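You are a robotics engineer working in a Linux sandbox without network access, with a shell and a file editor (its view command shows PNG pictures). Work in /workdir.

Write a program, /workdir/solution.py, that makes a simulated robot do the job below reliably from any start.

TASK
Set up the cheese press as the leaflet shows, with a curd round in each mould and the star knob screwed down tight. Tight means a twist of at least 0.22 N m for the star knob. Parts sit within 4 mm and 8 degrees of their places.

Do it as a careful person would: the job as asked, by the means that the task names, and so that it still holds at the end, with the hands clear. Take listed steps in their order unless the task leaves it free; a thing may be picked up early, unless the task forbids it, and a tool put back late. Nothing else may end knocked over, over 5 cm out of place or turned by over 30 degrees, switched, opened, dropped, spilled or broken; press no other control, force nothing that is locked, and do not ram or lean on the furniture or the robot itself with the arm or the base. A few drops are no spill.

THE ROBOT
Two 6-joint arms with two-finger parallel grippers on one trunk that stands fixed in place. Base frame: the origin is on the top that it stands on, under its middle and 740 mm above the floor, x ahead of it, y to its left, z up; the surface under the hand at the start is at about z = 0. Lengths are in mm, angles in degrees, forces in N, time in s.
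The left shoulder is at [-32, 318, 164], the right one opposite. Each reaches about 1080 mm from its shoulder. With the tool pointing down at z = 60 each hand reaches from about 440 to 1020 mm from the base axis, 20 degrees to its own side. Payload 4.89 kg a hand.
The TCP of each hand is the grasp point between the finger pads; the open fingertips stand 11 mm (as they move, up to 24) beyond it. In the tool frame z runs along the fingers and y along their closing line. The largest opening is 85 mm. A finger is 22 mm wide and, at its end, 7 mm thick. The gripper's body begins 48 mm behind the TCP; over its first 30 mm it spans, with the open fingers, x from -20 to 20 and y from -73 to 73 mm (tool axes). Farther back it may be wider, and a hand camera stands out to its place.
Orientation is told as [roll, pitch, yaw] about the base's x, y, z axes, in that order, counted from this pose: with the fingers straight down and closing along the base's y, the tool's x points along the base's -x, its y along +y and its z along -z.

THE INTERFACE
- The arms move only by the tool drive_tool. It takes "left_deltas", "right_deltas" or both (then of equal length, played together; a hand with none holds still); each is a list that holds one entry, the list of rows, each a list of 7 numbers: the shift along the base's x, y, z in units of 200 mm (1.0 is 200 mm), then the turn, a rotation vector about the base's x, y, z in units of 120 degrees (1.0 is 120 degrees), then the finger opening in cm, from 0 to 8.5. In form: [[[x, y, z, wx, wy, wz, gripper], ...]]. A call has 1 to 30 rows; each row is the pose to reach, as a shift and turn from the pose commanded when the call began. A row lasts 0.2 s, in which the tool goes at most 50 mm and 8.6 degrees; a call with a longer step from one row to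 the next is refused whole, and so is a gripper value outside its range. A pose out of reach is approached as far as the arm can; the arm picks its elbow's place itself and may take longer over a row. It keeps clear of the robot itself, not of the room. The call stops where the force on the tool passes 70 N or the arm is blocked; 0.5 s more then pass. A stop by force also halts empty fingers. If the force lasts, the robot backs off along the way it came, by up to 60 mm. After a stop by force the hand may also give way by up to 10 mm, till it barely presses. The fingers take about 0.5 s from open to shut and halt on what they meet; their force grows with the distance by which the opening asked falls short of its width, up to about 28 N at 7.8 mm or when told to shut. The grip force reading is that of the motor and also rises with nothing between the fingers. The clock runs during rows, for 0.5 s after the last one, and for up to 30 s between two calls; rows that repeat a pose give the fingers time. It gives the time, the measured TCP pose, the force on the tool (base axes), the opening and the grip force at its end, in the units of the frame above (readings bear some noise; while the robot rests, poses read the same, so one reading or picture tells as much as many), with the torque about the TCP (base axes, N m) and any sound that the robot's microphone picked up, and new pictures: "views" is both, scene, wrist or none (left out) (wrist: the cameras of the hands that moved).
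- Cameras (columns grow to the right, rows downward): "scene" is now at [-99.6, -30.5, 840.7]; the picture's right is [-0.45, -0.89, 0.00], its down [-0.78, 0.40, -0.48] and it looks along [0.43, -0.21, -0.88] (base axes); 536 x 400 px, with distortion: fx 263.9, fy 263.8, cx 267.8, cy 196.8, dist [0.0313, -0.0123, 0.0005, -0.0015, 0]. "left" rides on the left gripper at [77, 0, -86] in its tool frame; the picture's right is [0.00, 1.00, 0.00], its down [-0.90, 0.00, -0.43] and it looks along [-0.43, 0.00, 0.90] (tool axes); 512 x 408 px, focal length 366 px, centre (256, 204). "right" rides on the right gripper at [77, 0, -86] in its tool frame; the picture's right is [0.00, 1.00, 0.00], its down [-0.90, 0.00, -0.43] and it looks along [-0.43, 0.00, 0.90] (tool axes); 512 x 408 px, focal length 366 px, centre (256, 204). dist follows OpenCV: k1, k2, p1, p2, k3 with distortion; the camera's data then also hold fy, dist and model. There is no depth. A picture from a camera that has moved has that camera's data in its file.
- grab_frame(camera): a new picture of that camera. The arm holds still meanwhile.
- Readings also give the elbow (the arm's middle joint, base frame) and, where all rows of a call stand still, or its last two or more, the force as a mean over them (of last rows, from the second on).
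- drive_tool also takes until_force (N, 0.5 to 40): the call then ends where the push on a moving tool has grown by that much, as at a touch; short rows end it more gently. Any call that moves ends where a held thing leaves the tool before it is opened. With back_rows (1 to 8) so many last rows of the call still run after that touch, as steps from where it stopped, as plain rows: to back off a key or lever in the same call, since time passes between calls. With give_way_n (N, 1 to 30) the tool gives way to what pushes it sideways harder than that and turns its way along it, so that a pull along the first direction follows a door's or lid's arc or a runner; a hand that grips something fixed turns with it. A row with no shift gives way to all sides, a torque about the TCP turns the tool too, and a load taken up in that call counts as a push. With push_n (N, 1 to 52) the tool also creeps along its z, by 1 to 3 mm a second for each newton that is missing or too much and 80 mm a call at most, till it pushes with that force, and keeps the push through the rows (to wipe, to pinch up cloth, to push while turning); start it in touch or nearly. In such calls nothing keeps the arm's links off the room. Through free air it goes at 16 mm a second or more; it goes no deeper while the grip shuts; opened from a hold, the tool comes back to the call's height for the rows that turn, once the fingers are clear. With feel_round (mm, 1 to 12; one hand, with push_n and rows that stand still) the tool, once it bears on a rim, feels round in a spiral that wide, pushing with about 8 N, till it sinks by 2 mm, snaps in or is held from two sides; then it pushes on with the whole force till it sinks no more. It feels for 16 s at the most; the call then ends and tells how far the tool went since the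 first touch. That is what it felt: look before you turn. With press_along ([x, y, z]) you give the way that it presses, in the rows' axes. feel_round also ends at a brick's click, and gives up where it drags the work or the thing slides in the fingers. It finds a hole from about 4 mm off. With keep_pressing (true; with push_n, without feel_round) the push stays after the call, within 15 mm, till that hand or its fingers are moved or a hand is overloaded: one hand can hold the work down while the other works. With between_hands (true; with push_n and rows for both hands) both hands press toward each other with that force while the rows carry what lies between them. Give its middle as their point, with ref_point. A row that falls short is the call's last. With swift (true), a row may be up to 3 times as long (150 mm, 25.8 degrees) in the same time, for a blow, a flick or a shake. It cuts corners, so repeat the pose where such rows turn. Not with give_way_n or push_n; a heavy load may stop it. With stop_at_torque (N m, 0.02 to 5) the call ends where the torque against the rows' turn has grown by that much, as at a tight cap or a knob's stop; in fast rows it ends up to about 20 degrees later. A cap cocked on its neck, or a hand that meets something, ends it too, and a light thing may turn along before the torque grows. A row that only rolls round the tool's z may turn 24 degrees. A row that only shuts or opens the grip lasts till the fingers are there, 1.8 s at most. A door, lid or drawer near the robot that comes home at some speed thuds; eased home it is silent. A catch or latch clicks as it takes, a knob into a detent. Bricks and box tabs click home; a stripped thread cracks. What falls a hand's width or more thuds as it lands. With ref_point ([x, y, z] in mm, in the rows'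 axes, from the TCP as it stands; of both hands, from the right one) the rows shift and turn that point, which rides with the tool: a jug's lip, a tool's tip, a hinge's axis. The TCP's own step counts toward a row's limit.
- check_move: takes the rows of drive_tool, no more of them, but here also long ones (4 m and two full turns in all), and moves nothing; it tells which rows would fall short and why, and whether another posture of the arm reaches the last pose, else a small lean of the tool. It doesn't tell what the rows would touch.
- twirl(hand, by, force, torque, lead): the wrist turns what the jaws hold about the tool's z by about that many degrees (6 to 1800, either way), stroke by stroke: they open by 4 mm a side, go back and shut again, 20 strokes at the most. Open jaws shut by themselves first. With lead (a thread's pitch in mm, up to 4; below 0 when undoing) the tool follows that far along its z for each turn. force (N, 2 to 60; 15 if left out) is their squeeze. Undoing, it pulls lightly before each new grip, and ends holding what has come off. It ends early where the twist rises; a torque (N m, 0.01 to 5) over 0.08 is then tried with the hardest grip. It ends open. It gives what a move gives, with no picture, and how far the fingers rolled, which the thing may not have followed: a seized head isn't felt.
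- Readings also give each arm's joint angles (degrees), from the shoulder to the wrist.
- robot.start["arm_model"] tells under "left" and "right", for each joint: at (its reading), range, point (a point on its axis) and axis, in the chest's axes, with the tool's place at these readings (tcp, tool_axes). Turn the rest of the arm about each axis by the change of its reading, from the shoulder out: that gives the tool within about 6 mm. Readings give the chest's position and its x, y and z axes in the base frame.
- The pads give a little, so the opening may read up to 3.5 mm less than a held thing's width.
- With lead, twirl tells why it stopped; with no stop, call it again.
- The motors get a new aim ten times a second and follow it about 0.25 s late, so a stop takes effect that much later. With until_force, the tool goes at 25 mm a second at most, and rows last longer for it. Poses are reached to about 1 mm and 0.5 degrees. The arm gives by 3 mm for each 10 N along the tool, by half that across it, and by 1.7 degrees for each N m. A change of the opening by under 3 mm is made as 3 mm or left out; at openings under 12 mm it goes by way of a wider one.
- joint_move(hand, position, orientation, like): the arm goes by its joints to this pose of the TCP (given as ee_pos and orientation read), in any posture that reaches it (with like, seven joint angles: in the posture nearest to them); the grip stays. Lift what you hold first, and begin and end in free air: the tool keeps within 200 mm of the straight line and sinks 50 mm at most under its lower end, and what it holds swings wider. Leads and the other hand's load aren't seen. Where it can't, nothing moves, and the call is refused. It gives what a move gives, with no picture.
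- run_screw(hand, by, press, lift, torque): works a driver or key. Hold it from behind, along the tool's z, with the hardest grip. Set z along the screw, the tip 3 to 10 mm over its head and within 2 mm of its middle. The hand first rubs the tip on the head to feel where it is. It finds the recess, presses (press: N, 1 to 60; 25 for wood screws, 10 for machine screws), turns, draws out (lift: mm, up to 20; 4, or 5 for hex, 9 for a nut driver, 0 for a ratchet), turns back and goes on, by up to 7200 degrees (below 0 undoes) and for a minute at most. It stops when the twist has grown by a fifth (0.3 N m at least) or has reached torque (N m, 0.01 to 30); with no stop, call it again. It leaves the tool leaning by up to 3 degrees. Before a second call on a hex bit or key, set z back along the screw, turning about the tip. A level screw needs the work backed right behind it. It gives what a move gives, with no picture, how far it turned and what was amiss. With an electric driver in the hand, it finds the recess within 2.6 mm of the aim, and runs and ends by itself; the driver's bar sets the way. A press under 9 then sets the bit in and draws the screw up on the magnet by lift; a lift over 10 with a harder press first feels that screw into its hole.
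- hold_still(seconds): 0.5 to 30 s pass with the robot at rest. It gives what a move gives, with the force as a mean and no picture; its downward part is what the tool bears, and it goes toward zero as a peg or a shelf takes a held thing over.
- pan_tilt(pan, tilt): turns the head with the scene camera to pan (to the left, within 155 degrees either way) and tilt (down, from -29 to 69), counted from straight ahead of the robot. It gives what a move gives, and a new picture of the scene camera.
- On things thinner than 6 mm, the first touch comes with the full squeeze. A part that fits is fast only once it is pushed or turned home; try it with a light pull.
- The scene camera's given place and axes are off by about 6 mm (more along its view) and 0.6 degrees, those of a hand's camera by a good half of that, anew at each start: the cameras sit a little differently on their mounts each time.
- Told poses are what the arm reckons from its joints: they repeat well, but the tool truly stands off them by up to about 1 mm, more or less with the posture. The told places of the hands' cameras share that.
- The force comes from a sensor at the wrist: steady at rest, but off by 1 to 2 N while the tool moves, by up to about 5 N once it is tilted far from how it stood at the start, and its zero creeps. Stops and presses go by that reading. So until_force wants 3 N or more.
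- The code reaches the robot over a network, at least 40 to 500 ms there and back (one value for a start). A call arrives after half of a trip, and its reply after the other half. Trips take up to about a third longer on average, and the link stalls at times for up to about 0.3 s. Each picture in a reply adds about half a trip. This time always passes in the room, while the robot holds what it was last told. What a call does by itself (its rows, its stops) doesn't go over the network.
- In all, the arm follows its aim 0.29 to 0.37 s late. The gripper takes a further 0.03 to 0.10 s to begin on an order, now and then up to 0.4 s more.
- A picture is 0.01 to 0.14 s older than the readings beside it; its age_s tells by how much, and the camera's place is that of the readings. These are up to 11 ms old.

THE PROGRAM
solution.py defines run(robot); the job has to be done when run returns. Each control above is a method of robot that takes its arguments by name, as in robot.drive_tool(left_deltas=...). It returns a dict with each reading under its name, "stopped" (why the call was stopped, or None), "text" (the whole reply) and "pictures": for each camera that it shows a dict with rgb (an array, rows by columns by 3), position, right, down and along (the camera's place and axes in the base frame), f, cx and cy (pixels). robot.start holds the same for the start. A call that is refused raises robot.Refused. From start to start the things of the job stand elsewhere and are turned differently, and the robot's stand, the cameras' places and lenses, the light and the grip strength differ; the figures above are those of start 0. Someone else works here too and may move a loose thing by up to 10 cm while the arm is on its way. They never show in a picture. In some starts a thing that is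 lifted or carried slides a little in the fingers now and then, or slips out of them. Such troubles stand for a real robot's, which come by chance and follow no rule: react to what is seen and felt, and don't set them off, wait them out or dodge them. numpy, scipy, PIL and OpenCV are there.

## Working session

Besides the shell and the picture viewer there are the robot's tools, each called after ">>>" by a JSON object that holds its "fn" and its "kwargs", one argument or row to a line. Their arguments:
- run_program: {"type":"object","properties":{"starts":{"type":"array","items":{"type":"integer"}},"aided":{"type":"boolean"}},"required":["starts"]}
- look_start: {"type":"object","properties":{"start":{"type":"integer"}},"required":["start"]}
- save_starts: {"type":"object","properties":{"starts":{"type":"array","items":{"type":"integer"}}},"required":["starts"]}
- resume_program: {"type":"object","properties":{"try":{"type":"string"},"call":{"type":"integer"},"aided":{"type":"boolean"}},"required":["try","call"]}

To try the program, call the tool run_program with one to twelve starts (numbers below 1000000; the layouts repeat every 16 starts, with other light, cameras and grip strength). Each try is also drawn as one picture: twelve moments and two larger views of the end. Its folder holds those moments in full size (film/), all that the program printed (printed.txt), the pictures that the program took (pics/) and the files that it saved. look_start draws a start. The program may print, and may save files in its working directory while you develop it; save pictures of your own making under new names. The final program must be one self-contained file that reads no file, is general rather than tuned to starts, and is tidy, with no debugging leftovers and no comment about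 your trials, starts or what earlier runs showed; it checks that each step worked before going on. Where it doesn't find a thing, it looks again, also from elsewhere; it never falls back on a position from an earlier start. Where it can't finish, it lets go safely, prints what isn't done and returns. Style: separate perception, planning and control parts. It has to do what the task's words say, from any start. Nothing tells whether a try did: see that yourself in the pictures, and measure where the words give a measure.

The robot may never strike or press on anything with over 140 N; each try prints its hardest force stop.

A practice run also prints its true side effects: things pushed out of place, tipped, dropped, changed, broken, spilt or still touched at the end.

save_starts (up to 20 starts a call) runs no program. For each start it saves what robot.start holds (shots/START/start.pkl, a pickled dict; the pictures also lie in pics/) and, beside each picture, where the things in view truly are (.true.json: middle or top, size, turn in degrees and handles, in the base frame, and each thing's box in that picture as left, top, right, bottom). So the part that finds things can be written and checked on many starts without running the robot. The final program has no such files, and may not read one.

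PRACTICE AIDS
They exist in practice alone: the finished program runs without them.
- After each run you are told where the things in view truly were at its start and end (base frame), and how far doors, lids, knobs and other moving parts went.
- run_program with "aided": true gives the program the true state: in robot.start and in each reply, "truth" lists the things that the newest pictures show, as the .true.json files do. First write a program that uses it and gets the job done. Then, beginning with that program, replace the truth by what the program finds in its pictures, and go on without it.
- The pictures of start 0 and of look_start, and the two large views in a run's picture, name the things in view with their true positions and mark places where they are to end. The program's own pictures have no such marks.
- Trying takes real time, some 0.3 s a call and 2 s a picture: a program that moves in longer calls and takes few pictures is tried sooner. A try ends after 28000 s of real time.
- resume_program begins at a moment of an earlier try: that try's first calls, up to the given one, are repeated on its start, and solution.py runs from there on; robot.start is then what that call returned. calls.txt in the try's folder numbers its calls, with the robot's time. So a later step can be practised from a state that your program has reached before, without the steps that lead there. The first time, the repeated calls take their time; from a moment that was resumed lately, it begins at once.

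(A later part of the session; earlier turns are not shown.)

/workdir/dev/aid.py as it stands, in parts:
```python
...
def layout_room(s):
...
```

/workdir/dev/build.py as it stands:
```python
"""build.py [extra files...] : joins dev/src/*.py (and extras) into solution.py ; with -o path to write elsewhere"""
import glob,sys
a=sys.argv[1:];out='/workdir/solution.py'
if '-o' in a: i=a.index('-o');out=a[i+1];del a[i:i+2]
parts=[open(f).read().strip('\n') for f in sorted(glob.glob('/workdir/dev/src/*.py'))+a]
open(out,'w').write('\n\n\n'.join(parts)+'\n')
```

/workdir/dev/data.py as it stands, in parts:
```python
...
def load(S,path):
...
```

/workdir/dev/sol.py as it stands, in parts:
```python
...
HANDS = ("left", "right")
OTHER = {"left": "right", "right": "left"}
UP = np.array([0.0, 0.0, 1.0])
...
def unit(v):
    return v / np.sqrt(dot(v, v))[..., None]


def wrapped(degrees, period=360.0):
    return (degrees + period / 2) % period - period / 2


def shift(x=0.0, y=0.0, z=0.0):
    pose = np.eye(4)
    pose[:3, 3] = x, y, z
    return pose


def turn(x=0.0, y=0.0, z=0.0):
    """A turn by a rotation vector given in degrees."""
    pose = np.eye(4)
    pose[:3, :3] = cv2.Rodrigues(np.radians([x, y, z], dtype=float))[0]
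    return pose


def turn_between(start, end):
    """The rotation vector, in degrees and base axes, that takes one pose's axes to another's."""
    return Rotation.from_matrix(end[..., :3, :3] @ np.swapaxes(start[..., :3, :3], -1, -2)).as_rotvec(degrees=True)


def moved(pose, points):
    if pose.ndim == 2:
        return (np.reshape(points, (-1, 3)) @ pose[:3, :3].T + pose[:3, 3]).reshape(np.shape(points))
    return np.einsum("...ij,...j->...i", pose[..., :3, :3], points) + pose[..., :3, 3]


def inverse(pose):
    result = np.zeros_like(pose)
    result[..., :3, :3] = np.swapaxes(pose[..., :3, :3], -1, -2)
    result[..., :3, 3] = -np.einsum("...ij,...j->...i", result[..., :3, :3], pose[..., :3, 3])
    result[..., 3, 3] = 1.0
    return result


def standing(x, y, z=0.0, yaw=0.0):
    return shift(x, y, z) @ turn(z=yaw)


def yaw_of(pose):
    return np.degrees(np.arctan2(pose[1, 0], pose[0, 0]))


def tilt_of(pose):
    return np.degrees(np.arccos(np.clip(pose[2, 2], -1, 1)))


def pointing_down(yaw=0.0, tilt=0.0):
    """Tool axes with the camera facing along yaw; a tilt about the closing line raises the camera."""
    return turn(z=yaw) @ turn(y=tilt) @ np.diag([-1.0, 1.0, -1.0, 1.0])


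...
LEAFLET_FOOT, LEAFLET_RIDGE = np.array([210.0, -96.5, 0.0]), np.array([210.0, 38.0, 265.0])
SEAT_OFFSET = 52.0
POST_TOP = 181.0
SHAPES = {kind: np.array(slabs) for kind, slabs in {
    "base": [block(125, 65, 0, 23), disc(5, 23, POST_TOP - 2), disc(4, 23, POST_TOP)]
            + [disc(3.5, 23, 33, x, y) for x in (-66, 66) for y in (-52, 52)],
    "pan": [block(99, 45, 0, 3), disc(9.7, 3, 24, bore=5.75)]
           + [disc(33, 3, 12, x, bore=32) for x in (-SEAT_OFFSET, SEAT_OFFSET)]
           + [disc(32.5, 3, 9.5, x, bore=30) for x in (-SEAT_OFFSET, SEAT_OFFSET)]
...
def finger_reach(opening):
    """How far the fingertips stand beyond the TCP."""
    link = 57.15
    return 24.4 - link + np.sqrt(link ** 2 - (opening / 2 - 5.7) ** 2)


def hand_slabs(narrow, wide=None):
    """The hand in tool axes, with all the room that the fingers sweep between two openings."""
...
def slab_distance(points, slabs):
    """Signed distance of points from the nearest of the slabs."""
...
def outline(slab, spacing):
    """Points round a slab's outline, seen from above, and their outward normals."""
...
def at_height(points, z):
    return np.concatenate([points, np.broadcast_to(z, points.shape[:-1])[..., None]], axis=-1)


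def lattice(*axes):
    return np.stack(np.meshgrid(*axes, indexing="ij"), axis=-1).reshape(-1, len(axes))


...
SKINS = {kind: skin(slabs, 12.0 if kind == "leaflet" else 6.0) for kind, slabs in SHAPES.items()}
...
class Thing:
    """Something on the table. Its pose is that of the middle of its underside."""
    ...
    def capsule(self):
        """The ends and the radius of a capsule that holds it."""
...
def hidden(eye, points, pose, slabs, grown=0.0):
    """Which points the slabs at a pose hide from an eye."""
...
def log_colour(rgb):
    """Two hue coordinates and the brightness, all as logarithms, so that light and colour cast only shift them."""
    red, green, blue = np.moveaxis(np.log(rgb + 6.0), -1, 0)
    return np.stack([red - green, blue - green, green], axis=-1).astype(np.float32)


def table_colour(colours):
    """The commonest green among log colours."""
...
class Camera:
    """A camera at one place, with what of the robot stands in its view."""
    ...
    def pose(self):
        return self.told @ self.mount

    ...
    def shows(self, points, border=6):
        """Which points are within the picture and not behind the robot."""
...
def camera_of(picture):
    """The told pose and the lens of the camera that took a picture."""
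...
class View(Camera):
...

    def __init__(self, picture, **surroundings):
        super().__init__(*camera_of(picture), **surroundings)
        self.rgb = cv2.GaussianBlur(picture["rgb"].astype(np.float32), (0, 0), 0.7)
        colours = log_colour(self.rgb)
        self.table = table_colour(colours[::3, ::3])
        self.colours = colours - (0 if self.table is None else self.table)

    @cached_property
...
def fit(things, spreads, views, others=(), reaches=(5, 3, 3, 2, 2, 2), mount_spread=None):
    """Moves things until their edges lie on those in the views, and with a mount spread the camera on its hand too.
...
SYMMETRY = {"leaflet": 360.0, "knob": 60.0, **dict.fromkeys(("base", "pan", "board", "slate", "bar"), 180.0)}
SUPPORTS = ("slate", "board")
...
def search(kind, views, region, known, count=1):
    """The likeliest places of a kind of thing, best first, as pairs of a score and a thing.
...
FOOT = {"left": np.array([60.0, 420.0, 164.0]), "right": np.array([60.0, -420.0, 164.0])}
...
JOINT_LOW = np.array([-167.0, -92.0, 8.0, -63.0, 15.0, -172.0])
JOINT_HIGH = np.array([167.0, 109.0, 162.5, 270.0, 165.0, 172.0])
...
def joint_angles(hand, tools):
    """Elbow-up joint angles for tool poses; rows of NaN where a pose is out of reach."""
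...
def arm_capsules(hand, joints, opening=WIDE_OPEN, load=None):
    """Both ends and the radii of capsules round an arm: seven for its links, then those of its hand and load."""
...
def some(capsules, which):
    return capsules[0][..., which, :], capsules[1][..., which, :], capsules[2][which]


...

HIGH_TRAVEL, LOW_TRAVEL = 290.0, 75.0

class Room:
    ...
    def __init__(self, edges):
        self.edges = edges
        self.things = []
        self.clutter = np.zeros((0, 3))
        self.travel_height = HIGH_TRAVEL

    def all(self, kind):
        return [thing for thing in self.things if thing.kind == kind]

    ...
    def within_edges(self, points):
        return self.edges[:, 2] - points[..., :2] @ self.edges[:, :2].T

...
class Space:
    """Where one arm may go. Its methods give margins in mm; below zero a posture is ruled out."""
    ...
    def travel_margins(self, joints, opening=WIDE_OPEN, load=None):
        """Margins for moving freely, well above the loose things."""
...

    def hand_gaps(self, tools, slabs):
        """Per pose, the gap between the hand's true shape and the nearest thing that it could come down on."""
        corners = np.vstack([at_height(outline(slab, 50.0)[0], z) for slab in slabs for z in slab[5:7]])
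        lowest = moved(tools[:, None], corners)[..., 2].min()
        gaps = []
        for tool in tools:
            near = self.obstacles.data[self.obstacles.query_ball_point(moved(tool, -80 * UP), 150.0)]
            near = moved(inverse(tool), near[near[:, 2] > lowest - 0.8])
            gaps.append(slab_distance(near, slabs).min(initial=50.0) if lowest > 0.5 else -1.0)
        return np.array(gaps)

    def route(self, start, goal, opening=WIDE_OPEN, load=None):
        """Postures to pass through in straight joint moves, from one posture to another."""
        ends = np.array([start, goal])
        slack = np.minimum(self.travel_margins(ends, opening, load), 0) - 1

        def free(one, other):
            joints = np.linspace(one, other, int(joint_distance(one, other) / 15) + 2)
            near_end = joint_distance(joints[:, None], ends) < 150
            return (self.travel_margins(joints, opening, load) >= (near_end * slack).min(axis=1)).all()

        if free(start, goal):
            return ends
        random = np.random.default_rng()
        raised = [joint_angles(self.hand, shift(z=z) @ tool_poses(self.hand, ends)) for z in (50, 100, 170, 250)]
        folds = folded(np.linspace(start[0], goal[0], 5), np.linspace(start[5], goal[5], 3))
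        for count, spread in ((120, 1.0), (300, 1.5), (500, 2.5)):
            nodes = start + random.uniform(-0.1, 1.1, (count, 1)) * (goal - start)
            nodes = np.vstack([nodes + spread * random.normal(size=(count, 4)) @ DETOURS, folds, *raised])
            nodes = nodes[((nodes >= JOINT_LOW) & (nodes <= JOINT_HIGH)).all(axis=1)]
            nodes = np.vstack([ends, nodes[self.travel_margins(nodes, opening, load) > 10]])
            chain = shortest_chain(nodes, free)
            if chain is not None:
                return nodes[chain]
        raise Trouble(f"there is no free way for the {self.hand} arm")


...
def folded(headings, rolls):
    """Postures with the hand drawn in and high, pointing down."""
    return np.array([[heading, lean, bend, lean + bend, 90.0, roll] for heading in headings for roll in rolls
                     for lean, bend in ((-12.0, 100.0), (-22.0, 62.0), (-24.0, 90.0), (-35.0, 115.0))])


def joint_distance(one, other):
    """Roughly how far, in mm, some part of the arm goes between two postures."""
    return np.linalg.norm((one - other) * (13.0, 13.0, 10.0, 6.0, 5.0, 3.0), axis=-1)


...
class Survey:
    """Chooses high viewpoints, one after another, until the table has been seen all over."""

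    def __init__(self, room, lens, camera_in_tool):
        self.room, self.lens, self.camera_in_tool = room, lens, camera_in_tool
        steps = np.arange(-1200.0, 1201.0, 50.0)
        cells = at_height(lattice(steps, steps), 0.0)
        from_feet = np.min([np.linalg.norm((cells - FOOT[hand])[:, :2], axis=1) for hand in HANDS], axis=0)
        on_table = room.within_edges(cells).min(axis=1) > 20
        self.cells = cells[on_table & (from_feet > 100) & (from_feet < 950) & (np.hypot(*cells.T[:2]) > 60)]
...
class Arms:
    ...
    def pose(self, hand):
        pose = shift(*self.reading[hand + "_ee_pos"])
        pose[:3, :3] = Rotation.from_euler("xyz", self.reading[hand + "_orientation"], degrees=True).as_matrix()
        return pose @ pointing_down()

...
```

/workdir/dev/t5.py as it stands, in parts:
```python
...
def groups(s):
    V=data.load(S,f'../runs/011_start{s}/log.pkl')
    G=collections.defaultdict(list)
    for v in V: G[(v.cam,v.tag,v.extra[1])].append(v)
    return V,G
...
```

```bash
cd /workdir/dev
export OMP_NUM_THREADS=1 OPENBLAS_NUM_THREADS=1; python3 - <<'E'
import sol as S,data,numpy as np,pickle,t5
np.set_printoptions(precision=2,suppress=True,linewidth=200)
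for s in (8,10,15):
    V,G=t5.groups(s);cal=pickle.load(open(f'cal{s}.pkl','rb'))
    for cam in S.HANDS:
        W=[v for v in V if v.cam==cam];T=np.array([v.table for v in W if v.table is not None])
        print(s,cam,len(W),len(T),'table',np.median(T,0),T.std(0),T.min(0),T.max(0))
        ref=cal[cam][0];things=[S.Thing(k,p) for k,p in cal[cam][1]]
        hi,lo=G[(cam,'base',330)],G[(cam,'base',150)]
        for name,U in (('all',hi+lo),('hi',hi),('lo',lo),('2+2',hi[::3]+lo[1::3]),('3+3',hi[::2]+lo[1::2])):
            if len(U)<2: continue
            for v in U: v.mount=np.eye(4)
            TT=[S.Thing(t.kind,t.pose.copy()) for t in things]
            use=[t for t in TT if t.kind not in('spring','curd','follower')]
            S.fit(use,[np.array([2,2,.3,.05,.05,1])]*len(use),U,TT,reaches=(14,10,8,6,5,4,3,2,2),mount_spread=np.array([4,4,4,.5,.5,.5]))
            d=S.inverse(ref)@U[0].mount
            # error in tool axes of points seen at 130 and 250 mm
            C=S.inverse(U[0].tool)@U[0].told@ref
            print('   ',name,len(U),d[:3,3],S.turn_between(np.eye(4),d),[ (S.moved(C@d@S.inverse(C),np.array(p))-p) for p in (np.array([0,0,15.]),np.array([50,0,100.]))])
E
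```

```text
8 left 34 34 table [-0.14 -0.16  4.62] [0.   0.01 0.06] [-0.15 -0.17  4.53] [-0.13 -0.14  4.82]
    all 12 [ 0.03  0.24 -0.86] [ 0.02 -0.    0.02] [array([ 0.19,  0.01, -0.86]), array([ 0.21,  0.03, -0.87])]
    hi 6 [-0.08  0.09 -1.14] [-0.    0.01  0.03] [array([ 0.41, -0.07, -1.07]), array([ 0.41, -0.01, -1.07])]
    lo 6 [ 0.14  0.17 -0.75] [-0.   -0.03  0.03] [array([ 0.17,  0.06, -0.75]), array([ 0.16,  0.08, -0.75])]
    2+2 4 [ 0.21  0.32 -0.51] [ 0.04 -0.02  0.17] [array([ 0.01,  0.08, -0.54]), array([ 0.08,  0.31, -0.58])]
    3+3 6 [ 0.13 -0.02 -0.53] [-0.    0.   -0.07] [array([ 0.24,  0.15, -0.47]), array([ 0.24,  0.06, -0.47])]
8 right 41 41 table [-0.24 -0.11  4.53] [0.   0.01 0.09] [-0.25 -0.12  4.25] [-0.23 -0.09  4.75]
    all 10 [ 0.06 -0.06 -0.52] [0.01 0.   0.04] [array([ 0.3 ,  0.04, -0.43]), array([ 0.32,  0.1 , -0.44])]
    hi 5 [ 0.35 -0.09 -1.11] [ 0.   -0.05  0.14] [array([ 0.57,  0.17, -0.96]), array([ 0.57,  0.32, -0.96])]
    lo 5 [ 0.06 -0.35 -0.77] [-0.06  0.02 -0.  ] [array([ 0.52,  0.11, -0.64]), array([ 0.43,  0.12, -0.58])]
    2+2 4 [-0.23  0.51 -0.94] [ 0.06  0.07 -0.04] [array([ 0.04, -0.04, -0.99]), array([ 0.13, -0.02, -1.04])]
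    3+3 5 [ 0.43  0.17 -0.67] [ 0.04 -0.08  0.08] [array([ 0.21,  0.22, -0.63]), array([ 0.26,  0.26, -0.66])]
10 left 24 24 table [-0.17 -0.15  4.63] [0.   0.01 0.07] [-0.17 -0.16  4.51] [-0.15 -0.13  4.77]
    all 10 [-0.06  0.01 -0.66] [-0.01  0.02  0.02] [array([ 0.26, -0.03, -0.61]), array([ 0.25,  0.01, -0.6 ])]
    hi 5 [-0.11 -0.15 -1.06] [-0.03  0.04  0.02] [array([ 0.54, -0.03, -0.92]), array([ 0.5 ,  0.04, -0.9 ])]
    lo 5 [ 0.05 -0.04 -0.58] [-0.03 -0.02  0.03] [array([ 0.22, -0.  , -0.55]), array([ 0.18,  0.02, -0.52])]
    2+2 4 [-0.25  0.11 -0.78] [ 0.01  0.04 -0.05] [array([ 0.25, -0.14, -0.73]), array([ 0.26, -0.18, -0.74])]
    3+3 5 [ 0.07 -0.29 -0.47] [-0.06 -0.    0.  ] [array([ 0.36,  0.07, -0.38]), array([ 0.28,  0.07, -0.33])]
10 right 39 39 table [-0.14 -0.18  4.61] [0.01 0.01 0.09] [-0.15 -0.19  4.38] [-0.13 -0.16  4.77]
    all 12 [ 0.01 -0.22 -0.83] [-0.04 -0.01  0.06] [array([ 0.48, -0.05, -0.71]), array([ 0.41,  0.03, -0.67])]
    hi 6 [ 0.28 -0.27 -1.33] [-0.05 -0.06  0.2 ] [array([ 0.73,  0.07, -1.15]), array([ 0.65,  0.3 , -1.11])]
    lo 6 [ 0.03 -0.3  -0.72] [-0.06 -0.02  0.05] [array([ 0.46, -0.03, -0.6 ]), array([ 0.37,  0.03, -0.55])]
    2+2 4 [ 0.16 -0.   -1.26] [-0.   -0.    0.05] [array([ 0.54,  0.13, -1.14]), array([ 0.54,  0.2 , -1.14])]
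    3+3 6 [-0.2  -0.15 -1.05] [-0.02  0.03 -0.  ] [array([ 0.56, -0.13, -0.91]), array([ 0.53, -0.1 , -0.89])]
15 left 16 16 table [-0.24 -0.1   4.53] [0.   0.01 0.06] [-0.25 -0.11  4.39] [-0.23 -0.09  4.64]
    all 10 [ 0.16 -0.12 -0.39] [-0.03 -0.04  0.07] [array([ 0.23,  0.06, -0.33]), array([ 0.2 ,  0.12, -0.31])]
    hi 5 [-0.09 -0.29 -1.33] [-0.05  0.    0.11] [array([ 0.75, -0.13, -1.14]), array([ 0.69,  0.02, -1.1 ])]
    lo 5 [ 0.16 -0.21 -0.15] [-0.05 -0.02  0.02] [array([ 0.16,  0.11, -0.11]), array([ 0.08,  0.11, -0.07])]
    2+2 4 [ 0.2   0.07 -0.54] [ 0.   -0.05  0.07] [array([ 0.18,  0.07, -0.51]), array([ 0.18,  0.13, -0.51])]
    3+3 5 [ 0.07 -0.36 -0.51] [-0.06 -0.02  0.11] [array([ 0.44, -0.03, -0.38]), array([ 0.35,  0.1 , -0.33])]
15 right 51 51 table [-0.24 -0.1   4.61] [0.01 0.01 0.08] [-0.26 -0.12  4.42] [-0.22 -0.07  4.78]
    all 12 [ 0.06 -0.41 -0.53] [-0.07 -0.02  0.09] [array([ 0.48, -0.02, -0.38]), array([ 0.38,  0.09, -0.32])]
    hi 6 [-0.09 -0.35 -1.59] [-0.06  0.01  0.08] [array([ 0.89, -0.1 , -1.37]), array([ 0.8 ,  0.01, -1.31])]
    lo 6 [ 0.11 -0.46 -0.35] [-0.08 -0.03  0.08] [array([ 0.42,  0.01, -0.23]), array([ 0.3 ,  0.1 , -0.15])]
    2+2 4 [-0.07 -0.02 -1.56] [-0.03 -0.    0.06] [array([ 0.64, -0.1 , -1.44]), array([ 0.6 , -0.02, -1.42])]
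    3+3 6 [ 0.02  0.01 -1.17] [-0.02 -0.02  0.13] [array([ 0.45, -0.06, -1.1 ]), array([ 0.41,  0.1 , -1.07])]
```

```bash
cd /workdir/dev && python3 - <<'E'
p='src/10_view.py';s=open(p).read()
s=s.replace('''    def __init__(self, picture, **surroundings):
        super().__init__(*camera_of(picture), **surroundings)
        self.rgb = cv2.GaussianBlur(picture["rgb"].astype(np.float32), (0, 0), 0.7)
        colours = log_colour(self.rgb)
        self.table = table_colour(colours[::3, ::3])
        self.colours = colours - (0 if self.table is None else self.table)
''','''    def __init__(self, picture, table=None, **surroundings):
        super().__init__(*camera_of(picture), **surroundings)
        self.rgb = cv2.GaussianBlur(picture["rgb"].astype(np.float32), (0, 0), 0.7)
        colours = log_colour(self.rgb)
        self.table = table_colour(colours[::3, ::3]) if table is None else table
        self.colours = colours - (0 if self.table is None else self.table)
''')
open(p,'w').write(s)

p='src/25_room.py';s=open(p).read()
a=s.index('    def hand_gaps');b=s.index('    def route')
s=s[:a]+'''    def hand_gap(self, tools, slabs):
        """The least gap, over some poses, between the hand's true shape and what it could come down on."""
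        corners = np.vstack([at_height(outline(slab, 50.0)[0], z) for slab in slabs for z in slab[5:7]])
        gap = 30.0
        for tool in tools:
            lowest = moved(tool, corners)[:, 2].min()
            near = self.obstacles.data[self.obstacles.query_ball_point(moved(tool, -85 * UP), 135.0)]
            near = moved(inverse(tool), near[near[:, 2] > lowest - 0.8])
            gap = slab_distance(near, slabs).min(initial=gap) if lowest > 0.5 else -1.0
            if gap < 0:
                break
        return gap

    def load_gap(self, tools, load):
        """The least gap, over some poses, between what the hand holds and anything else."""
        points = moved(tools[:, None], load.points())
        return min(30.0, self.obstacles.query(points, distance_upper_bound=30.0)[0].min())

'''+s[b:]
s=s.replace("HIGH_TRAVEL, LOW_TRAVEL = 290.0, 75.0","HIGH_TRAVEL, LOW_TRAVEL = 290.0, 70.0")
s=s.replace('''        self.clutter = np.zeros((0, 3))
''','''        self.clutter = np.zeros((0, 3))
        self.bare_cells = np.zeros((0, 2))
''')
open(p,'w').write(s)
E
cat > src/16_stock.py <<'E'
# =============================================================================
# PERCEPTION: taking stock of the table and keeping track of things
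# =============================================================================

INVENTORY = {  # how many there are and the least score to believe in one; large things come first
    "leaflet": (1, 0.3), "base": (1, 0.35), "pan": (1, 0.3), "board": (1, 0.3), "slate": (1, 0.28), "bar": (1, 0.35),
    "mould": (2, 0.35), "follower": (2, 0.25), "curd": (2, 0.25), "knob": (1, 0.19), "washer": (1, 0.25),
    "spring": (1, 0.12)}
MOUNT_SPREAD = np.array([4.0, 4.0, 4.0, 0.5, 0.5, 0.5])
COARSE_TO_FINE = (12, 9, 7, 5, 4, 3, 2, 2, 2)
GOOD_SHARE = 0.5


class TableMap:
    """A grid over the table that tells where the views show it bare and where they show something on it."""
    PITCH = 10.0

    def __init__(self, room, views):
        steps = np.arange(-1300.0, 1301.0, self.PITCH)
        self.cells = at_height(np.dstack(np.meshgrid(steps, steps)), 0.0)
        self.on_table = room.within_edges(self.cells).min(axis=-1) > 10
        self.views, self.shown = views, [self.where(view.shows) for view in views]
        self.bare = np.any([ndimage.binary_erosion(shown & self.where(view.bare), np.ones((3, 3)))
                            for view, shown in zip(views, self.shown)], axis=0)
        self.busy = np.any(self.shown, axis=0) & ~self.bare

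    def where(self, test, among=None):
        result = (self.on_table if among is None else among).copy()
        result[result] = test(self.cells[result])
        return result

    def busy_region(self, spacing):
        busy = self.cells[self.busy][:, :2]
        cells = lattice(*(np.arange(low, high, spacing) for low, high in zip(busy.min(axis=0), busy.max(axis=0))))
        return cells[np.isfinite(cKDTree(busy).query(cells, distance_upper_bound=0.8 * self.PITCH)[0])]

    def clutter(self, things):
        """Points round whatever stands there that is none of the things. Wide patches are taken to be tall."""
        strange = np.zeros_like(self.busy)
        for view, shown in zip(self.views, self.shown):
            left = shown & self.busy
            for thing in things:
                left &= ~self.where(lambda cells: hidden(view.pose[:3, 3], cells, thing.pose, SHAPES[thing.kind], 12.0), left)
            strange |= left
        labels, count = ndimage.label(ndimage.binary_opening(strange, np.ones((4, 4))))
        points = [np.zeros((0, 3))]
        for label in range(1, count + 1):
            patch = self.cells[labels == label]
            from_feet = np.min([np.linalg.norm((patch - FOOT[hand])[:, :2], axis=1) for hand in HANDS], axis=0)
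            heights = np.minimum(min(np.ptp(patch, axis=0).max(), LEAFLET_RIDGE[2]), 85 + (from_feet - 270).clip(0))
            points += [at_height(patch[:, :2], share * heights) for share in np.linspace(0.1, 1, 7)]
        return np.vstack(points)


def is_lying(thing):
    return tilt_of(thing.pose) > 45


def resting_spread(thing, others):
    """How far a thing at rest may be from its pose. On the edge of a support it may lean."""
    for other in others:
        if other.kind in SUPPORTS and thing.kind not in SUPPORTS + ("base",):
            outline_gaps = slab_distance(at_height(moved(inverse(other.pose), thing.points())[:, :2], 1.0), SHAPES[other.kind][:1])
            if outline_gaps.min() < 1 and outline_gaps.max() > 0:
                return np.array([4.0, 4.0, 2.0, 6.0, 6.0, 4.0 * (thing.kind in SYMMETRY) + 0.01])
    return np.array([4.0, 4.0, 0.4, 0.05, 0.05, 4.0 * (thing.kind in SYMMETRY) + 0.01])


def calibrate(views, things):
    """Fits the things and one camera's place on its hand together. Gives that place."""
    sharp = [thing for thing in things if thing.kind not in ("leaflet", "spring") and not is_lying(thing)]
    if sharp and views:
        fit(sharp, [resting_spread(thing, things) for thing in sharp], views, things, COARSE_TO_FINE, MOUNT_SPREAD)
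    return views[0].mount if views else np.eye(4)


def take_stock(room, views, overviews=()):
    """Adds to the room the things that it lacks and that the views show."""
    table = TableMap(room, views)
    for kind, (count, least) in INVENTORY.items():
        lacking = count - len(room.all(kind))
        if lacking > 0:
            found = search(kind, [*views, *(overviews if kind == "leaflet" else ())], table.busy_region, room.things, lacking)
            room.things += [thing for score, thing in found[:lacking] if score > least]
    return table


def square_round(point, half):
    return lambda spacing: lattice(*[np.arange(-half, half + 0.1, spacing)] * 2) + point[:2]


def locate(thing, views, things, reach=130.0):
    """Searches near a thing's last place and fits it to the views. Tells whether it was found."""
    others = [other for other in things if other is not thing]
    for score, guess in search(thing.kind, views, square_round(thing.middle, reach), others)[:2]:
        if score > INVENTORY[thing.kind][1]:
            if is_lying(guess) or fit([guess], [resting_spread(guess, others)], views, others, COARSE_TO_FINE)[0] > GOOD_SHARE:
                thing.pose = nearest_twin(guess, thing.pose)
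                return True
    return False


def nearest_twin(thing, pose):
    """Of the poses in which a thing looks the same, the one that is turned least from a given pose."""
    if is_lying(thing):
        return thing.pose
    return thing.pose @ turn(z=yaw_of(inverse(thing.pose) @ pose) // 1e-3 * 1e-3
                             - wrapped(yaw_of(inverse(thing.pose) @ pose), SYMMETRY.get(thing.kind, 1e-3)))
E
cat > src/27_survey.py <<'E'
class Survey:
    """Chooses high viewpoints, one after another, until the table has been seen all over."""

    def __init__(self, room, optics):
        self.room, self.optics = room, optics
        steps = np.arange(-1200.0, 1201.0, 30.0)
        cells = at_height(lattice(steps, steps), 0.0)
        from_feet = np.min([np.linalg.norm((cells - FOOT[hand])[:, :2], axis=1) for hand in HANDS], axis=0)
        on_table = room.within_edges(cells).min(axis=1) > 20
        self.cells = cells[on_table & (from_feet > 95) & (from_feet < 950) & (np.hypot(*cells.T[:2]) > 55)]
        self.need = np.ones(len(self.cells))
        self.joints, self.shown = np.zeros((0, 6)), np.zeros((0, len(self.cells)))

    def shown_by(self, camera):
        return camera.shows(self.cells + 10 * UP, 25) & camera.shows(self.cells + 40 * UP, 15)

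    def note(self, view, worth=1.0):
        """Lowers the need to see what a view has shown, and most where it shows the bare table."""
        shown = self.shown_by(view)
        bare = view.bare(self.cells[:, None] + at_height(lattice(*[np.arange(-28.0, 29.0, 7.0)] * 2), 0.0)).all(axis=1)
        self.need[shown & bare] *= 0.05
        self.need[shown] *= 1 - 0.75 * worth

    def prepare(self, hand, other_joints):
        """Lists the postures that look down from high up, and which cells each one shows."""
        spots = self.cells[(self.cells[:, :2] % 90 == 0).all(axis=1)]
        tools = np.array([shift(x, y, 335.0) @ pointing_down(yaw + 30 * (index % 2), 25.0)
                          for index, (x, y, _) in enumerate(spots) for yaw in range(0, 360, 60)])
        joints = joint_angles(hand, tools)
        free = Space(self.room, hand, other_joints=other_joints).travel_margins(joints) > 10
        ones, others, radii = some(arm_capsules(hand, joints[free]), slice(0, 3))
        other_ones, other_others, _ = some(arm_capsules(OTHER[hand], other_joints), slice(0, 3))
        cameras = [Camera(tool @ self.optics[hand].camera_in_tool, self.optics[hand].lens, tool,
                          capsules=[(one, other, radii), (other_ones[0], other_others[0], radii)])
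                   for tool, one, other in zip(tools[free], ones, others)]
        self.joints = joints[free]
        self.shown = np.reshape([self.shown_by(camera) for camera in cameras], (-1, len(self.cells)))

    def next_posture(self, now, least_gain):
        """The posture most worth a picture, if one is left."""
        gains = self.shown @ self.need
        if not (gains > least_gain).any():
            return None
        best = np.argmax(np.where(gains > least_gain, gains / (joint_distance(self.joints, now) + 1200), 0))
        self.shown[joint_distance(self.joints, self.joints[best]) < 100] = False
        return self.joints[best]


def calibration_postures(space, things, optics):
    """Postures that look at one large thing from all round, from near and far."""
    best = np.zeros((0, 6))
    for thing in sorted(things, key=lambda thing: list(INVENTORY).index(thing.kind))[:6]:
        if thing.kind == "leaflet":
            continue
        top, postures = moved(thing.pose, SKINS[thing.kind][:, 2].max() * UP), []
        for sector in range(6):
            tools = np.array([shift(*top) @ pointing_down(60 * sector + yaw) @ shift(-aside, 0, -height)
                              for height in ((70.0, 110.0), (150.0, 110.0))[sector % 2]
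                              for aside in (35.0, 0.0, 70.0) for yaw in (0, 20, -20)])
            joints = joint_angles(space.hand, tools)
            postures += list(joints[space.travel_margins(joints) > 5][:1])
        if len(postures) > len(best):
            best = np.array(postures)
        if len(best) >= 5:
            break
    return best[np.argsort(best[:, 5])]
E
cat > src/30_grasp.py <<'E'
# =============================================================================
# PLANNING: grasps, and the ways to and from them
# =============================================================================

def grip_rule(width, pinch, lowest, approach, hold, release, most_tilt, sites=((0, 0, 0, 0),)):
    """How a kind is held: its width at the pinch's height, how low the pads go and the openings to use.

    Sites are the x, y and yaw of the hand on the thing, with a cost.
    """
    return SimpleNamespace(**locals())


PAN_SITES = ([(-32, y, 0, 0) for y in (-44.85, 44.85)] + [(32, y, 0, 8) for y in (-44.85, 44.85)]
             + [(x, 0, 90, 25) for x in (-99.8, 99.8)])
GRIPS = {"pan": grip_rule(2.3, 15, 5.5, 8, 0, 8, 15, PAN_SITES),
         "mould": grip_rule(58, 46, 32, 76, 50, 67, 45),
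         "curd": grip_rule(48, 42, 35, 68, 44, 57, 15),
         "follower": grip_rule(24, 28, 14, 42, 14, 36, 45),
         "bar": grip_rule(34, 12, 6, 50, 24, 44, 15),
         "spring": grip_rule(19, 21, 8, 34, 11, 29, 45),
         "washer": grip_rule(28, 8, 1.8, 42, 18, 36, 15),
         "knob": grip_rule(45, 16, 4, 62, 35, 56, 30)}
PAD_HALF_WIDTH = 11.0
WAY_SHARES = np.array([0.0, 0.07, 0.17, 0.32, 0.52, 0.75, 1.0])
BEST_MERIT = 39.0


def grasps(kind, lying=False):
    """Tool poses in a thing's frame with their tilts and costs, the cheapest first."""
    rule, result = GRIPS[kind], []
    for tilt in (45, -45, 90) if lying else range(-rule.most_tilt, rule.most_tilt + 1, 15):
        sine, cosine = abs(np.sin(np.radians(tilt))), np.cos(np.radians(tilt))
        if lying:
            pinch, depth = SHAPES[kind][:, 6].max() / 2, min(10, (rule.width / 2 - 1.2 - PAD_HALF_WIDTH * cosine) / sine)
        else:
            pinch, depth = rule.pinch, (rule.pinch - rule.lowest - PAD_HALF_WIDTH * sine) / cosine
        for x, y, yaw, cost in rule.sites:
            pose = standing(x, y, pinch, yaw) @ pointing_down(0, tilt) @ shift(z=depth - finger_reach(rule.width))
            result.append(SimpleNamespace(pose=pose, tilt=tilt, cost=cost + 0.6 * abs(tilt)))
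    return sorted(result, key=lambda grasp: grasp.cost)


def twins(kind, lying=False, any_yaw=False):
    """Turns that leave a thing looking the same."""
    turns = [turn(z=yaw) for yaw in np.arange(0, 360, 15 if any_yaw else SYMMETRY.get(kind, 15))]
    if lying and kind in ("spring", "curd"):
        turns += [shift(z=SHAPES[kind][:, 6].max()) @ turn(x=180) @ twin for twin in turns]
    return np.array(turns)


class Planner:
    """Finds which hand can take a thing where, and how."""

    def __init__(self, room):
        self.room = room
        self.failed = []

    def best_way(self, space, pose, turns, grasp, load, opening, near, rise=None):
        """The best straight way between free air and a grasp on a thing at a pose, or None.

        With a rise, the way is upright and that long, and the load is meant to fit what lies along it.
        """
        ends = pose @ turns @ grasp.pose
        upright = (np.abs(ends[:, 2, 1]) < 0.25) & (ends[:, 2, 2] < -0.65)
        ways = [SimpleNamespace(twin=twin, end=end, out=out, cost=cost)
                for twin, end in zip(turns[upright], ends[upright]) for out, cost in exits(end, load, rise)]
        if not ways:
            return None
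        tools = np.array([[shift(*(share * way.out)) @ way.end for share in WAY_SHARES] for way in ways])
        joints = joint_angles(space.hand, tools).reshape(len(ways), -1, 6)
        rows = np.flatnonzero(((joints > JOINT_LOW + 3) & (joints < JOINT_HIGH - 3)).all(axis=(1, 2)))
        if not len(rows):
            return None
        margins = space.margins(arm_capsules(space.hand, joints[rows].reshape(-1, 6)), slice(1, 7)).reshape(len(rows), -1)
        margins = np.minimum(margins.min(axis=1), 30 + space.travel_margins(joints[rows, -1], opening, load).clip(None, 0) * 3)
        hopes = margins.clip(None, 30) / 2 + 24 - joint_distance(joints[rows, -1], near) / 150 - [ways[row].cost for row in rows]
        shape, best = hand_slabs(GRIPS[load.kind].width, opening), None
        for hope, margin, row in sorted(zip(hopes, margins, rows), reverse=True):
            if best and hope <= best.merit:
                break
            if margin < 0 or any(hand == space.hand and joint_distance(joints[row, 0], failed) < 60 for hand, failed in self.failed):
                continue
            gap = space.hand_gap(tools[row], shape)
            if gap > 1.5 and rise is None:
                gap = min(gap, 2 * space.load_gap(tools[row, 1:], load))
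            merit = hope - 2 * max(0.0, 12 - gap)
            if gap > 1.5 and (best is None or merit > best.merit):
                best = SimpleNamespace(**vars(ways[row]), joints=joints[row], merit=merit, gap=gap, margin=margin)
        return best

    def pick(self, space, thing, grasp, near):
        load = Thing(thing.kind, inverse(grasp.pose))
        return self.best_way(space, thing.pose, twins(thing.kind, is_lying(thing)), grasp, load,
                             GRIPS[thing.kind].approach, near)

    def place(self, space, kind, grasp, goal, near):
        turns = twins(kind, any_yaw=kind == "knob") if goal.rise else np.array([turn(z=yaw) for yaw in range(0, 360, 15)])
        return self.best_way(space, goal.pose, turns, grasp, Thing(kind, inverse(grasp.pose)), GRIPS[kind].release,
                             near, goal.rise)

    def direct(self, thing, goal, postures, instead_of=None):
        """The best plan to take a thing straight to a goal, or None."""
        spaces, best = [Space(self.room, hand, [instead_of or thing]) for hand in HANDS], None
        for grasp in () if is_lying(thing) else grasps(thing.kind):
            if best and best.merit > 2 * BEST_MERIT - 12 - grasp.cost or thing.kind == "knob" and grasp.tilt:
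                break
            for space in spaces:
                pick = self.pick(space, thing, grasp, postures[space.hand])
                place = pick and self.place(space, thing.kind, grasp, goal, pick.joints[-1])
                if place and (best is None or pick.merit + place.merit - grasp.cost > best.merit):
                    best = SimpleNamespace(thing=thing, hand=space.hand, grasp=grasp, pick=pick, place=place, goal=goal,
                                           merit=pick.merit + place.merit - grasp.cost)
        return best

    def free_spots(self, kind, hands, without):
        """Bare places on the table with room for a thing, the handiest for some hands first."""
        spots = at_height(self.room.bare_cells[(self.room.bare_cells % 30 == 0).all(axis=1)], 0.0)
        obstacles = self.room.obstacles(without).data
        room = cKDTree(obstacles[:, :2]).query(spots[:, :2])[0] - SKINS[kind][:, 0].max()
        room = np.minimum(room, self.room.within_edges(spots).min(axis=1) - SKINS[kind][:, 0].max() - 30)
        reaches = np.array([np.linalg.norm((spots - FOOT[hand])[:, :2], axis=1) for hand in hands])
        costs = (np.abs(reaches - 560) - 180).clip(0).sum(axis=0) + 3 * (70 - room).clip(0)
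        costs += 0.15 * np.linalg.norm(spots - self.room.all("base")[0].pose[:3, 3], axis=1)
        return spots[np.argsort(costs)][room[np.argsort(costs)] > 15]

    def staged(self, thing, goal, postures):
        """A plan to set a thing down where it is easier to take, or None."""
        spaces = {hand: Space(self.room, hand, [thing]) for hand in HANDS}
        takers = [hand for hand in HANDS if any(self.place(spaces[hand], thing.kind, grasp, goal, postures[hand])
                                                for grasp in grasps(thing.kind)[:3])]
        picks = [(pick.merit - grasp.cost, hand, grasp, pick) for grasp in grasps(thing.kind, is_lying(thing)) for hand in HANDS
                 for pick in [self.pick(spaces[hand], thing, grasp, postures[hand])] if pick]
        for merit, hand, grasp, pick in sorted(picks, key=lambda entry: -entry[0])[:4]:
            for spot in self.free_spots(thing.kind, {hand, hand if hand in takers or not takers else takers[0]}, [thing])[:12]:
                stays_lying = grasp.tilt == 90
                rest = SimpleNamespace(pose=shift(*spot), rise=None)
                place = self.place(spaces[hand], thing.kind, grasp, rest, pick.joints[-1])
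                if place and self.direct(Thing(thing.kind, rest.pose @ place.twin), goal, postures, thing):
                    return SimpleNamespace(thing=thing, hand=hand, grasp=grasp, pick=pick, place=place, goal=rest, merit=merit)
        return None


def exits(end, load, rise):
    """Straight moves, with their costs, that take the hand from a grasp into free air between its own fingers."""
    if rise:
        return [(rise * UP, 0.0)]
    ends, radius = moved(end, np.array(load.capsule()[:2])), load.capsule()[2]
    rise = max(LOW_TRAVEL + 8 + radius - ends[:, 2].min(), LOW_TRAVEL + 32 - end[2, 3])
    closing = end[:3, 1]
    up = unit(UP - closing * closing[2])
    ahead = np.cross(closing, up)
    lean = np.round(np.degrees(np.arctan2(-end[:3, 2] @ ahead, -end[:3, 2] @ up)))
    angles = {0.0, lean, *np.clip([lean - 35, lean + 35], -50, 50)}
    return [(rise / up[2] * (up + np.tan(np.radians(angle)) * ahead), 0.25 * abs(angle)) for angle in angles]
E
cat > src/32_press.py <<'E'
# =============================================================================
# PLANNING: what goes where on the press
# =============================================================================

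STEPS = ("pan", "mould", "mould", "curd", "curd", "follower", "follower", "bar", "spring", "washer", "knob")
CARRIER = {"pan": "base", "mould": "pan", "curd": "mould", "follower": "curd",
           "bar": "follower", "spring": "bar", "washer": "spring", "knob": "washer"}
SEAT_HEIGHT = {"pan": 24.0, "mould": 27.0, "curd": 31.5, "follower": 77.5,
               "bar": 111.5, "spring": 127.5, "washer": 157.0, "knob": POST_TOP - 4}
ENTRY_HEIGHT = {"mould": 36.0, "curd": 83.0, "follower": 83.0}
CURD_DROP = 18.0


class Press:
    """The base and the parts that are on it so far."""

    def __init__(self, base):
        self.base = base
        self.parts = {}

    def sides(self, kind):
        """The free places for a kind: either side of the post, or on it."""
        return [side for side in ((-1, 1) if STEPS.count(kind) == 2 else (0,)) if (kind, side) not in self.parts]

    def guides(self, kind, side):
        """The things that a part has to fit onto or into."""
        if kind == "mould":
            return [self.parts["pan", 0]]
        if kind in ("curd", "follower"):
            return [self.parts["mould", side]]
        return [self.base] + ([self.parts["follower", -1], self.parts["follower", 1]] if kind == "bar" else [])

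    def seat(self, kind, side):
        """The pose in which a part belongs."""
        guides = self.guides(kind, side)
        x, y, _ = moved(guides[0].pose, np.array([side * SEAT_OFFSET * (kind == "mould"), 0.0, 0.0]))
        yaw = yaw_of(self.base.pose)
        if kind == "bar":
            along = guides[2].pose[:2, 3] - guides[1].pose[:2, 3]
            yaw = np.degrees(np.arctan2(along[1], along[0]))
        return standing(x, y, self.base.pose[2, 3] + SEAT_HEIGHT[kind], yaw)

    def goal(self, kind, side):
        """Where the hand lets go of a part, and how far above that it is clear of the post."""
        pose = shift(z=CURD_DROP * (kind == "curd")) @ self.seat(kind, side)
        return SimpleNamespace(pose=pose, rise=POST_TOP + 35 - pose[2, 3], side=side)
E
cat > t9.py <<'E'
import sol as S,numpy as np,sys,time
for k in dir(S): globals()[k]=getattr(S,k)
exec(open('aid_truth.py').read());exec(open('aid.py').read())
def bare(room):
    st=np.arange(-1290.,1291,30);c=S.lattice(st,st);c=c[room.within_edges(c).min(1)>20]
    return c[np.min([np.linalg.norm(c-FOOT[h][:2],axis=1) for h in HANDS],0)>130]
def desc(p): return f"{p.hand[0].upper()}{p.grasp.tilt or ''}"+(f"c{p.grasp.cost:.0f}" if p.thing.kind=='pan' else '')+f"[{p.pick.gap:.0f},{p.pick.margin:.0f};{p.place.gap:.0f},{p.place.margin:.0f}]"
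def sim(room):
    room.bare_cells=bare(room);press=Press(room.all('base')[0]);pl=Planner(room);out=[]
    post={h:folded([40 if h=='left' else 0],[0])[0] for h in HANDS}
    for kind in STEPS:
        loose=[t for t in room.all(kind) if t not in press.parts.values()];d=kind[:3]+':'
        if not loose: out.append(d+'absent');press.parts[kind,press.sides(kind)[0]]=Thing(kind,press.seat(kind,press.sides(kind)[0]));continue
        for _ in range(3):
            P=[p for t in loose for side in press.sides(kind) for p in [pl.direct(t,press.goal(kind,side),post)] if p]
            if P:
                p=max(P,key=lambda p:p.merit);d+=desc(p);t,side=p.thing,p.goal.side;break
            side=press.sides(kind)[0];t=loose[0]
            p=pl.staged(t,press.goal(kind,side),post)
            if not p: d+='FAIL';break
            d+=desc(p)+'>';t.pose=p.goal.pose@p.place.twin
        t.pose=press.seat(kind,side);press.parts[kind,side]=t;out.append(d)
    return out
if __name__=='__main__' or True:
  for s in map(int,sys.argv[1:]):
    t0=time.time();out=sim(layout_room(s));print(s,f'{time.time()-t0:.0f}s',' '.join(out),flush=True)
E
export OMP_NUM_THREADS=1 OPENBLAS_NUM_THREADS=1
python3 build.py -o sol.py && (python3 t9.py 0 1 2 3 4 5 6 7 & python3 t9.py 8 9 10 11 12 13 14 15; wait)
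```

```text
8 43s pan:FAIL mou:L[30,30;9,30] mou:R[30,30;9,30] cur:L[22,30;20,30] cur:L[12,30;20,30] fol:L[30,30;20,30] fol:L-15[10,30;21,30] bar:L[30,30;7,30] spr:L[18,30;5,30] was:R[30,30;9,30] kno:L[27,30;18,30]
0 48s pan:FAIL mou:L[20,30;9,30] mou:L[30,30;9,30] cur:R[30,30;20,30] cur:R[12,26;20,30] fol:L[30,30;15,30] fol:R[30,30;20,30] bar:L[30,30;7,30] spr:L[22,30;5,30] was:R[12,2;9,30] kno:R15[2,30;30,30]>L[30,30;18,30]
9 46s pan:FAIL mou:L[30,30;9,30] mou:L[30,30;9,30] cur:R[30,30;20,30] cur:L-15[8,21;12,30] fol:L[30,30;15,30] fol:R[30,30;20,30] bar:L[30,30;7,30] spr:R[30,30;5,30] was:L[30,30;9,30] kno:R[13,30;18,30]
1 50s pan:FAIL mou:L[30,30;9,30] mou:L[30,30;9,30] cur:R[6,17;20,30] cur:R[6,14;20,30] fol:R[30,30;20,30] fol:R[30,30;15,30] bar:L[23,30;7,30] spr:L[30,30;5,30] was:L[30,30;9,30] kno:R[30,7;19,30]
10 43s pan:FAIL mou:R[30,30;9,30] mou:L[30,30;9,30] cur:R[30,30;20,30] cur:L[8,30;20,30] fol:R[13,30;15,30] fol:R[30,22;20,30] bar:L[17,30;7,30] spr:L30[12,30;5,30] was:R[21,30;9,30] kno:L[23,30;19,30]
2 37s pan:FAIL mou:L[30,30;9,30] mou:L[30,30;9,30] cur:R[30,30;20,30] cur:R-15[30,23;12,30] fol:R[30,30;20,30] fol:R[30,30;15,30] bar:L[30,30;7,30] spr:R[12,30;5,30] was:R[12,3;9,30] kno:R[13,10;19,30]
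11 43s pan:FAIL mou:L[30,30;9,30] mou:L[30,30;9,30] cur:L[30,10;20,30] cur:L-15[30,27;12,30] fol:L[30,30;20,30] fol:L[30,30;15,30] bar:L[30,30;7,30] spr:L[17,30;5,30] was:L[8,30;9,30] kno:R[23,27;18,30]
3 56s pan:FAIL mou:L[30,30;9,30] mou:L[30,30;9,30] cur:R[30,30;20,30] cur:R[30,30;20,30] fol:R[30,30;20,30] fol:R[30,30;15,30] bar:FAIL spr:FAIL was:R[12,30;9,30] kno:R[30,30;18,30]
12 44s pan:FAIL mou:L[30,30;9,30] mou:L[30,30;9,30] cur:R[11,30;20,30] cur:R[12,30;20,30] fol:R[13,30;20,30] fol:L[30,30;15,30] bar:L[21,30;7,30] spr:L[19,30;5,30] was:L[30,22;9,30] kno:R[30,30;18,30]
4 42s pan:FAIL mou:L[30,30;9,30] mou:L[30,30;9,30] cur:R[30,30;20,30] cur:R[12,18;20,30] fol:R[30,30;20,30] fol:R[30,30;15,30] bar:R[6,30;7,30] spr:L[30,30;5,30] was:R[18,30;9,30] kno:R[7,30;19,30]
5 41s pan:FAIL mou:L[30,30;9,30] mou:R-15[18,30;17,30] cur:L[27,30;20,30] cur:R[30,30;20,30] fol:R[30,30;20,30] fol:R[30,30;20,30] bar:L[29,27;7,30] spr:L[24,30;5,30] was:L[13,30;9,30] kno:R[8,30;19,30]
13 55s pan:FAIL mou:L[30,30;9,30] mou:L[28,30;9,30] cur:R[11,28;20,30] cur:R[8,26;20,30] fol:R[30,30;20,30] fol:R[30,30;15,30] bar:L[30,30;7,30] spr:R[30,8;5,30] was:L-15[30,18;9,30] kno:R[9,30;19,30]
14 40s pan:FAIL mou:L[30,30;9,30] mou:R[30,30;9,30] cur:R[30,30;20,30] cur:L-15[7,22;12,30] fol:R[30,30;15,30] fol:R[30,30;20,30] bar:L[30,30;7,30] spr:FAIL was:L[12,30;9,30] kno:R[30,30;19,30]
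6 53s pan:FAIL mou:L[30,30;9,30] mou:L[25,29;9,30] cur:R[30,22;20,30] cur:R[6,30;20,30] fol:R[30,30;20,30] fol:L[30,17;15,30] bar:L[30,30;7,30] spr:R[30,30;5,30] was:R[17,30;9,30] kno:R[16,30;18,30]
15 56s pan:FAIL mou:L[30,30;9,30] mou:L[30,30;9,30] cur:R[30,30;20,30] cur:R[30,30;20,30] fol:L[30,30;15,30] fol:R[30,30;20,30] bar:L[12,30;7,30] spr:R[14,30;5,30] was:R15[30,30;9,30] kno:R[27,30;19,30]
7 46s pan:FAIL mou:L[30,30;9,30] mou:L[30,30;9,30] cur:R[30,30;20,30] cur:L[30,19;20,30] fol:R[30,30;20,30] fol:R[30,30;15,30] bar:FAIL spr:R[30,30;5,30] was:L[30,30;9,30] kno:R[30,30;18,30]
```

```bash
cd /workdir/dev && grep -o "\['spring'[^]]*\]" aid_truth.py | sed -n '4p;14,15p'; export OMP_NUM_THREADS=1 OPENBLAS_NUM_THREADS=1; cat > /tmp/a.py <<'E'
exec(open('t9.py').read().split("if __name__")[0])
for s in (3,14):
    room=layout_room(s);t=room.all('spring')[0];print(t.pose.round(1));pl=Planner(room)
    for g in grasps('spring',True):
        ends=t.pose@twins('spring',True)@g.pose
        ok=(np.abs(ends[:, 2, 1]) < 0.25) & (ends[:, 2, 2] < -0.65)
        sp=Space(room,'right',[t])
        print(g.tilt,ok.sum(),[round(sp.hand_gap(e[None],hand_slabs(19,34)),1) for e in ends[ok]],[pl.pick(Space(room,h,[t]),t,g,np.zeros(6)) is not None for h in HANDS])
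E
PYTHONPATH=. python3 /tmp/a.py
```

```text
['spring', 400.0, -428.0, 9.0, 137.0, 90, -4.0]
['spring', 535.0, -548.0, 15.0, -156.0, 0, 0.0]
['spring', 276.0, -362.0, 9.0, 91.0, 90, -4.0]Traceback (most recent call last):
  File "/tmp/a.py", line 1, in <module>
    exec(open('t9.py').read().split("if __name__")[0])
    ~~~~^^^^^^^^^^^^^^^^^^^^^^^^^^^^^^^^^^^^^^^^^^^^^^
  File "<string>", line 1, in <module>
  File "/workdir/dev/sol.py", line 5, in <module>
    import cv2
ModuleNotFoundError: No module named 'cv2'
```

```bash
cd /workdir/dev && cp /tmp/a.py tmp.py; export OMP_NUM_THREADS=1 OPENBLAS_NUM_THREADS=1; python3 tmp.py; python3 - <<'E'
import json,glob
for s in (3,14):
  for f in glob.glob(f'/workdir/shots/{s}/pics/*.true.json'):
    for t in json.load(open(f))['things']:
        if 'spring' in t['name']: print(t)
E
```

```text
[[  -0.    -0.7   -0.7  411. ]
 [   0.    -0.7    0.7 -438.2]
 [  -1.     0.     0.     9. ]
 [   0.     0.     0.     1. ]]
45 2 [np.float64(-6.1), np.float64(-2.1)] [False, False]
-45 2 [np.float64(-3.4), np.float64(-2.1)] [False, False]
90 2 [np.float64(-5.3), np.float64(-5.3)] [False, False]
[[  -0.    -1.    -0.   276.3]
 [   0.    -0.     1.  -377. ]
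 [  -1.     0.     0.     9. ]
 [   0.     0.     0.     1. ]]
45 2 [np.float64(-2.3), np.float64(-11.7)] [False, False]
-45 2 [np.float64(-2.3), np.float64(-2.7)] [False, False]
90 2 [np.float64(-2.6), np.float64(-2.6)] [False, False]
{'name': 'press spring', 'centre': [400.0, -428.0, 9.0], 'size': [20.0, 19.0, 30.0], 'yaw': 137.0, 'tilt': 90, 'foot_top_z': [-4.0, 23.0]}
{'name': 'press spring', 'centre': [400.0, -428.0, 9.0], 'size': [20.0, 19.0, 30.0], 'yaw': 137.0, 'tilt': 90, 'foot_top_z': [-4.0, 23.0], 'box': [282, 113, 316, 147]}
{'name': 'press spring', 'centre': [400.0, -428.0, 9.0], 'size': [20.0, 19.0, 30.0], 'yaw': 137.0, 'tilt': 90, 'foot_top_z': [-4.0, 23.0]}
{'name': 'press spring', 'centre': [276.0, -362.0, 9.0], 'size': [20.0, 19.0, 30.0], 'yaw': 91.0, 'tilt': 90, 'foot_top_z': [-4.0, 23.0], 'box': [335, 189, 341, 197]}
{'name': 'press spring', 'centre': [276.0, -362.0, 9.0], 'size': [20.0, 19.0, 30.0], 'yaw': 91.0, 'tilt': 90, 'foot_top_z': [-4.0, 23.0]}
{'name': 'press spring', 'centre': [276.0, -362.0, 9.0], 'size': [20.0, 19.0, 30.0], 'yaw': 91.0, 'tilt': 90, 'foot_top_z': [-4.0, 23.0]}
```

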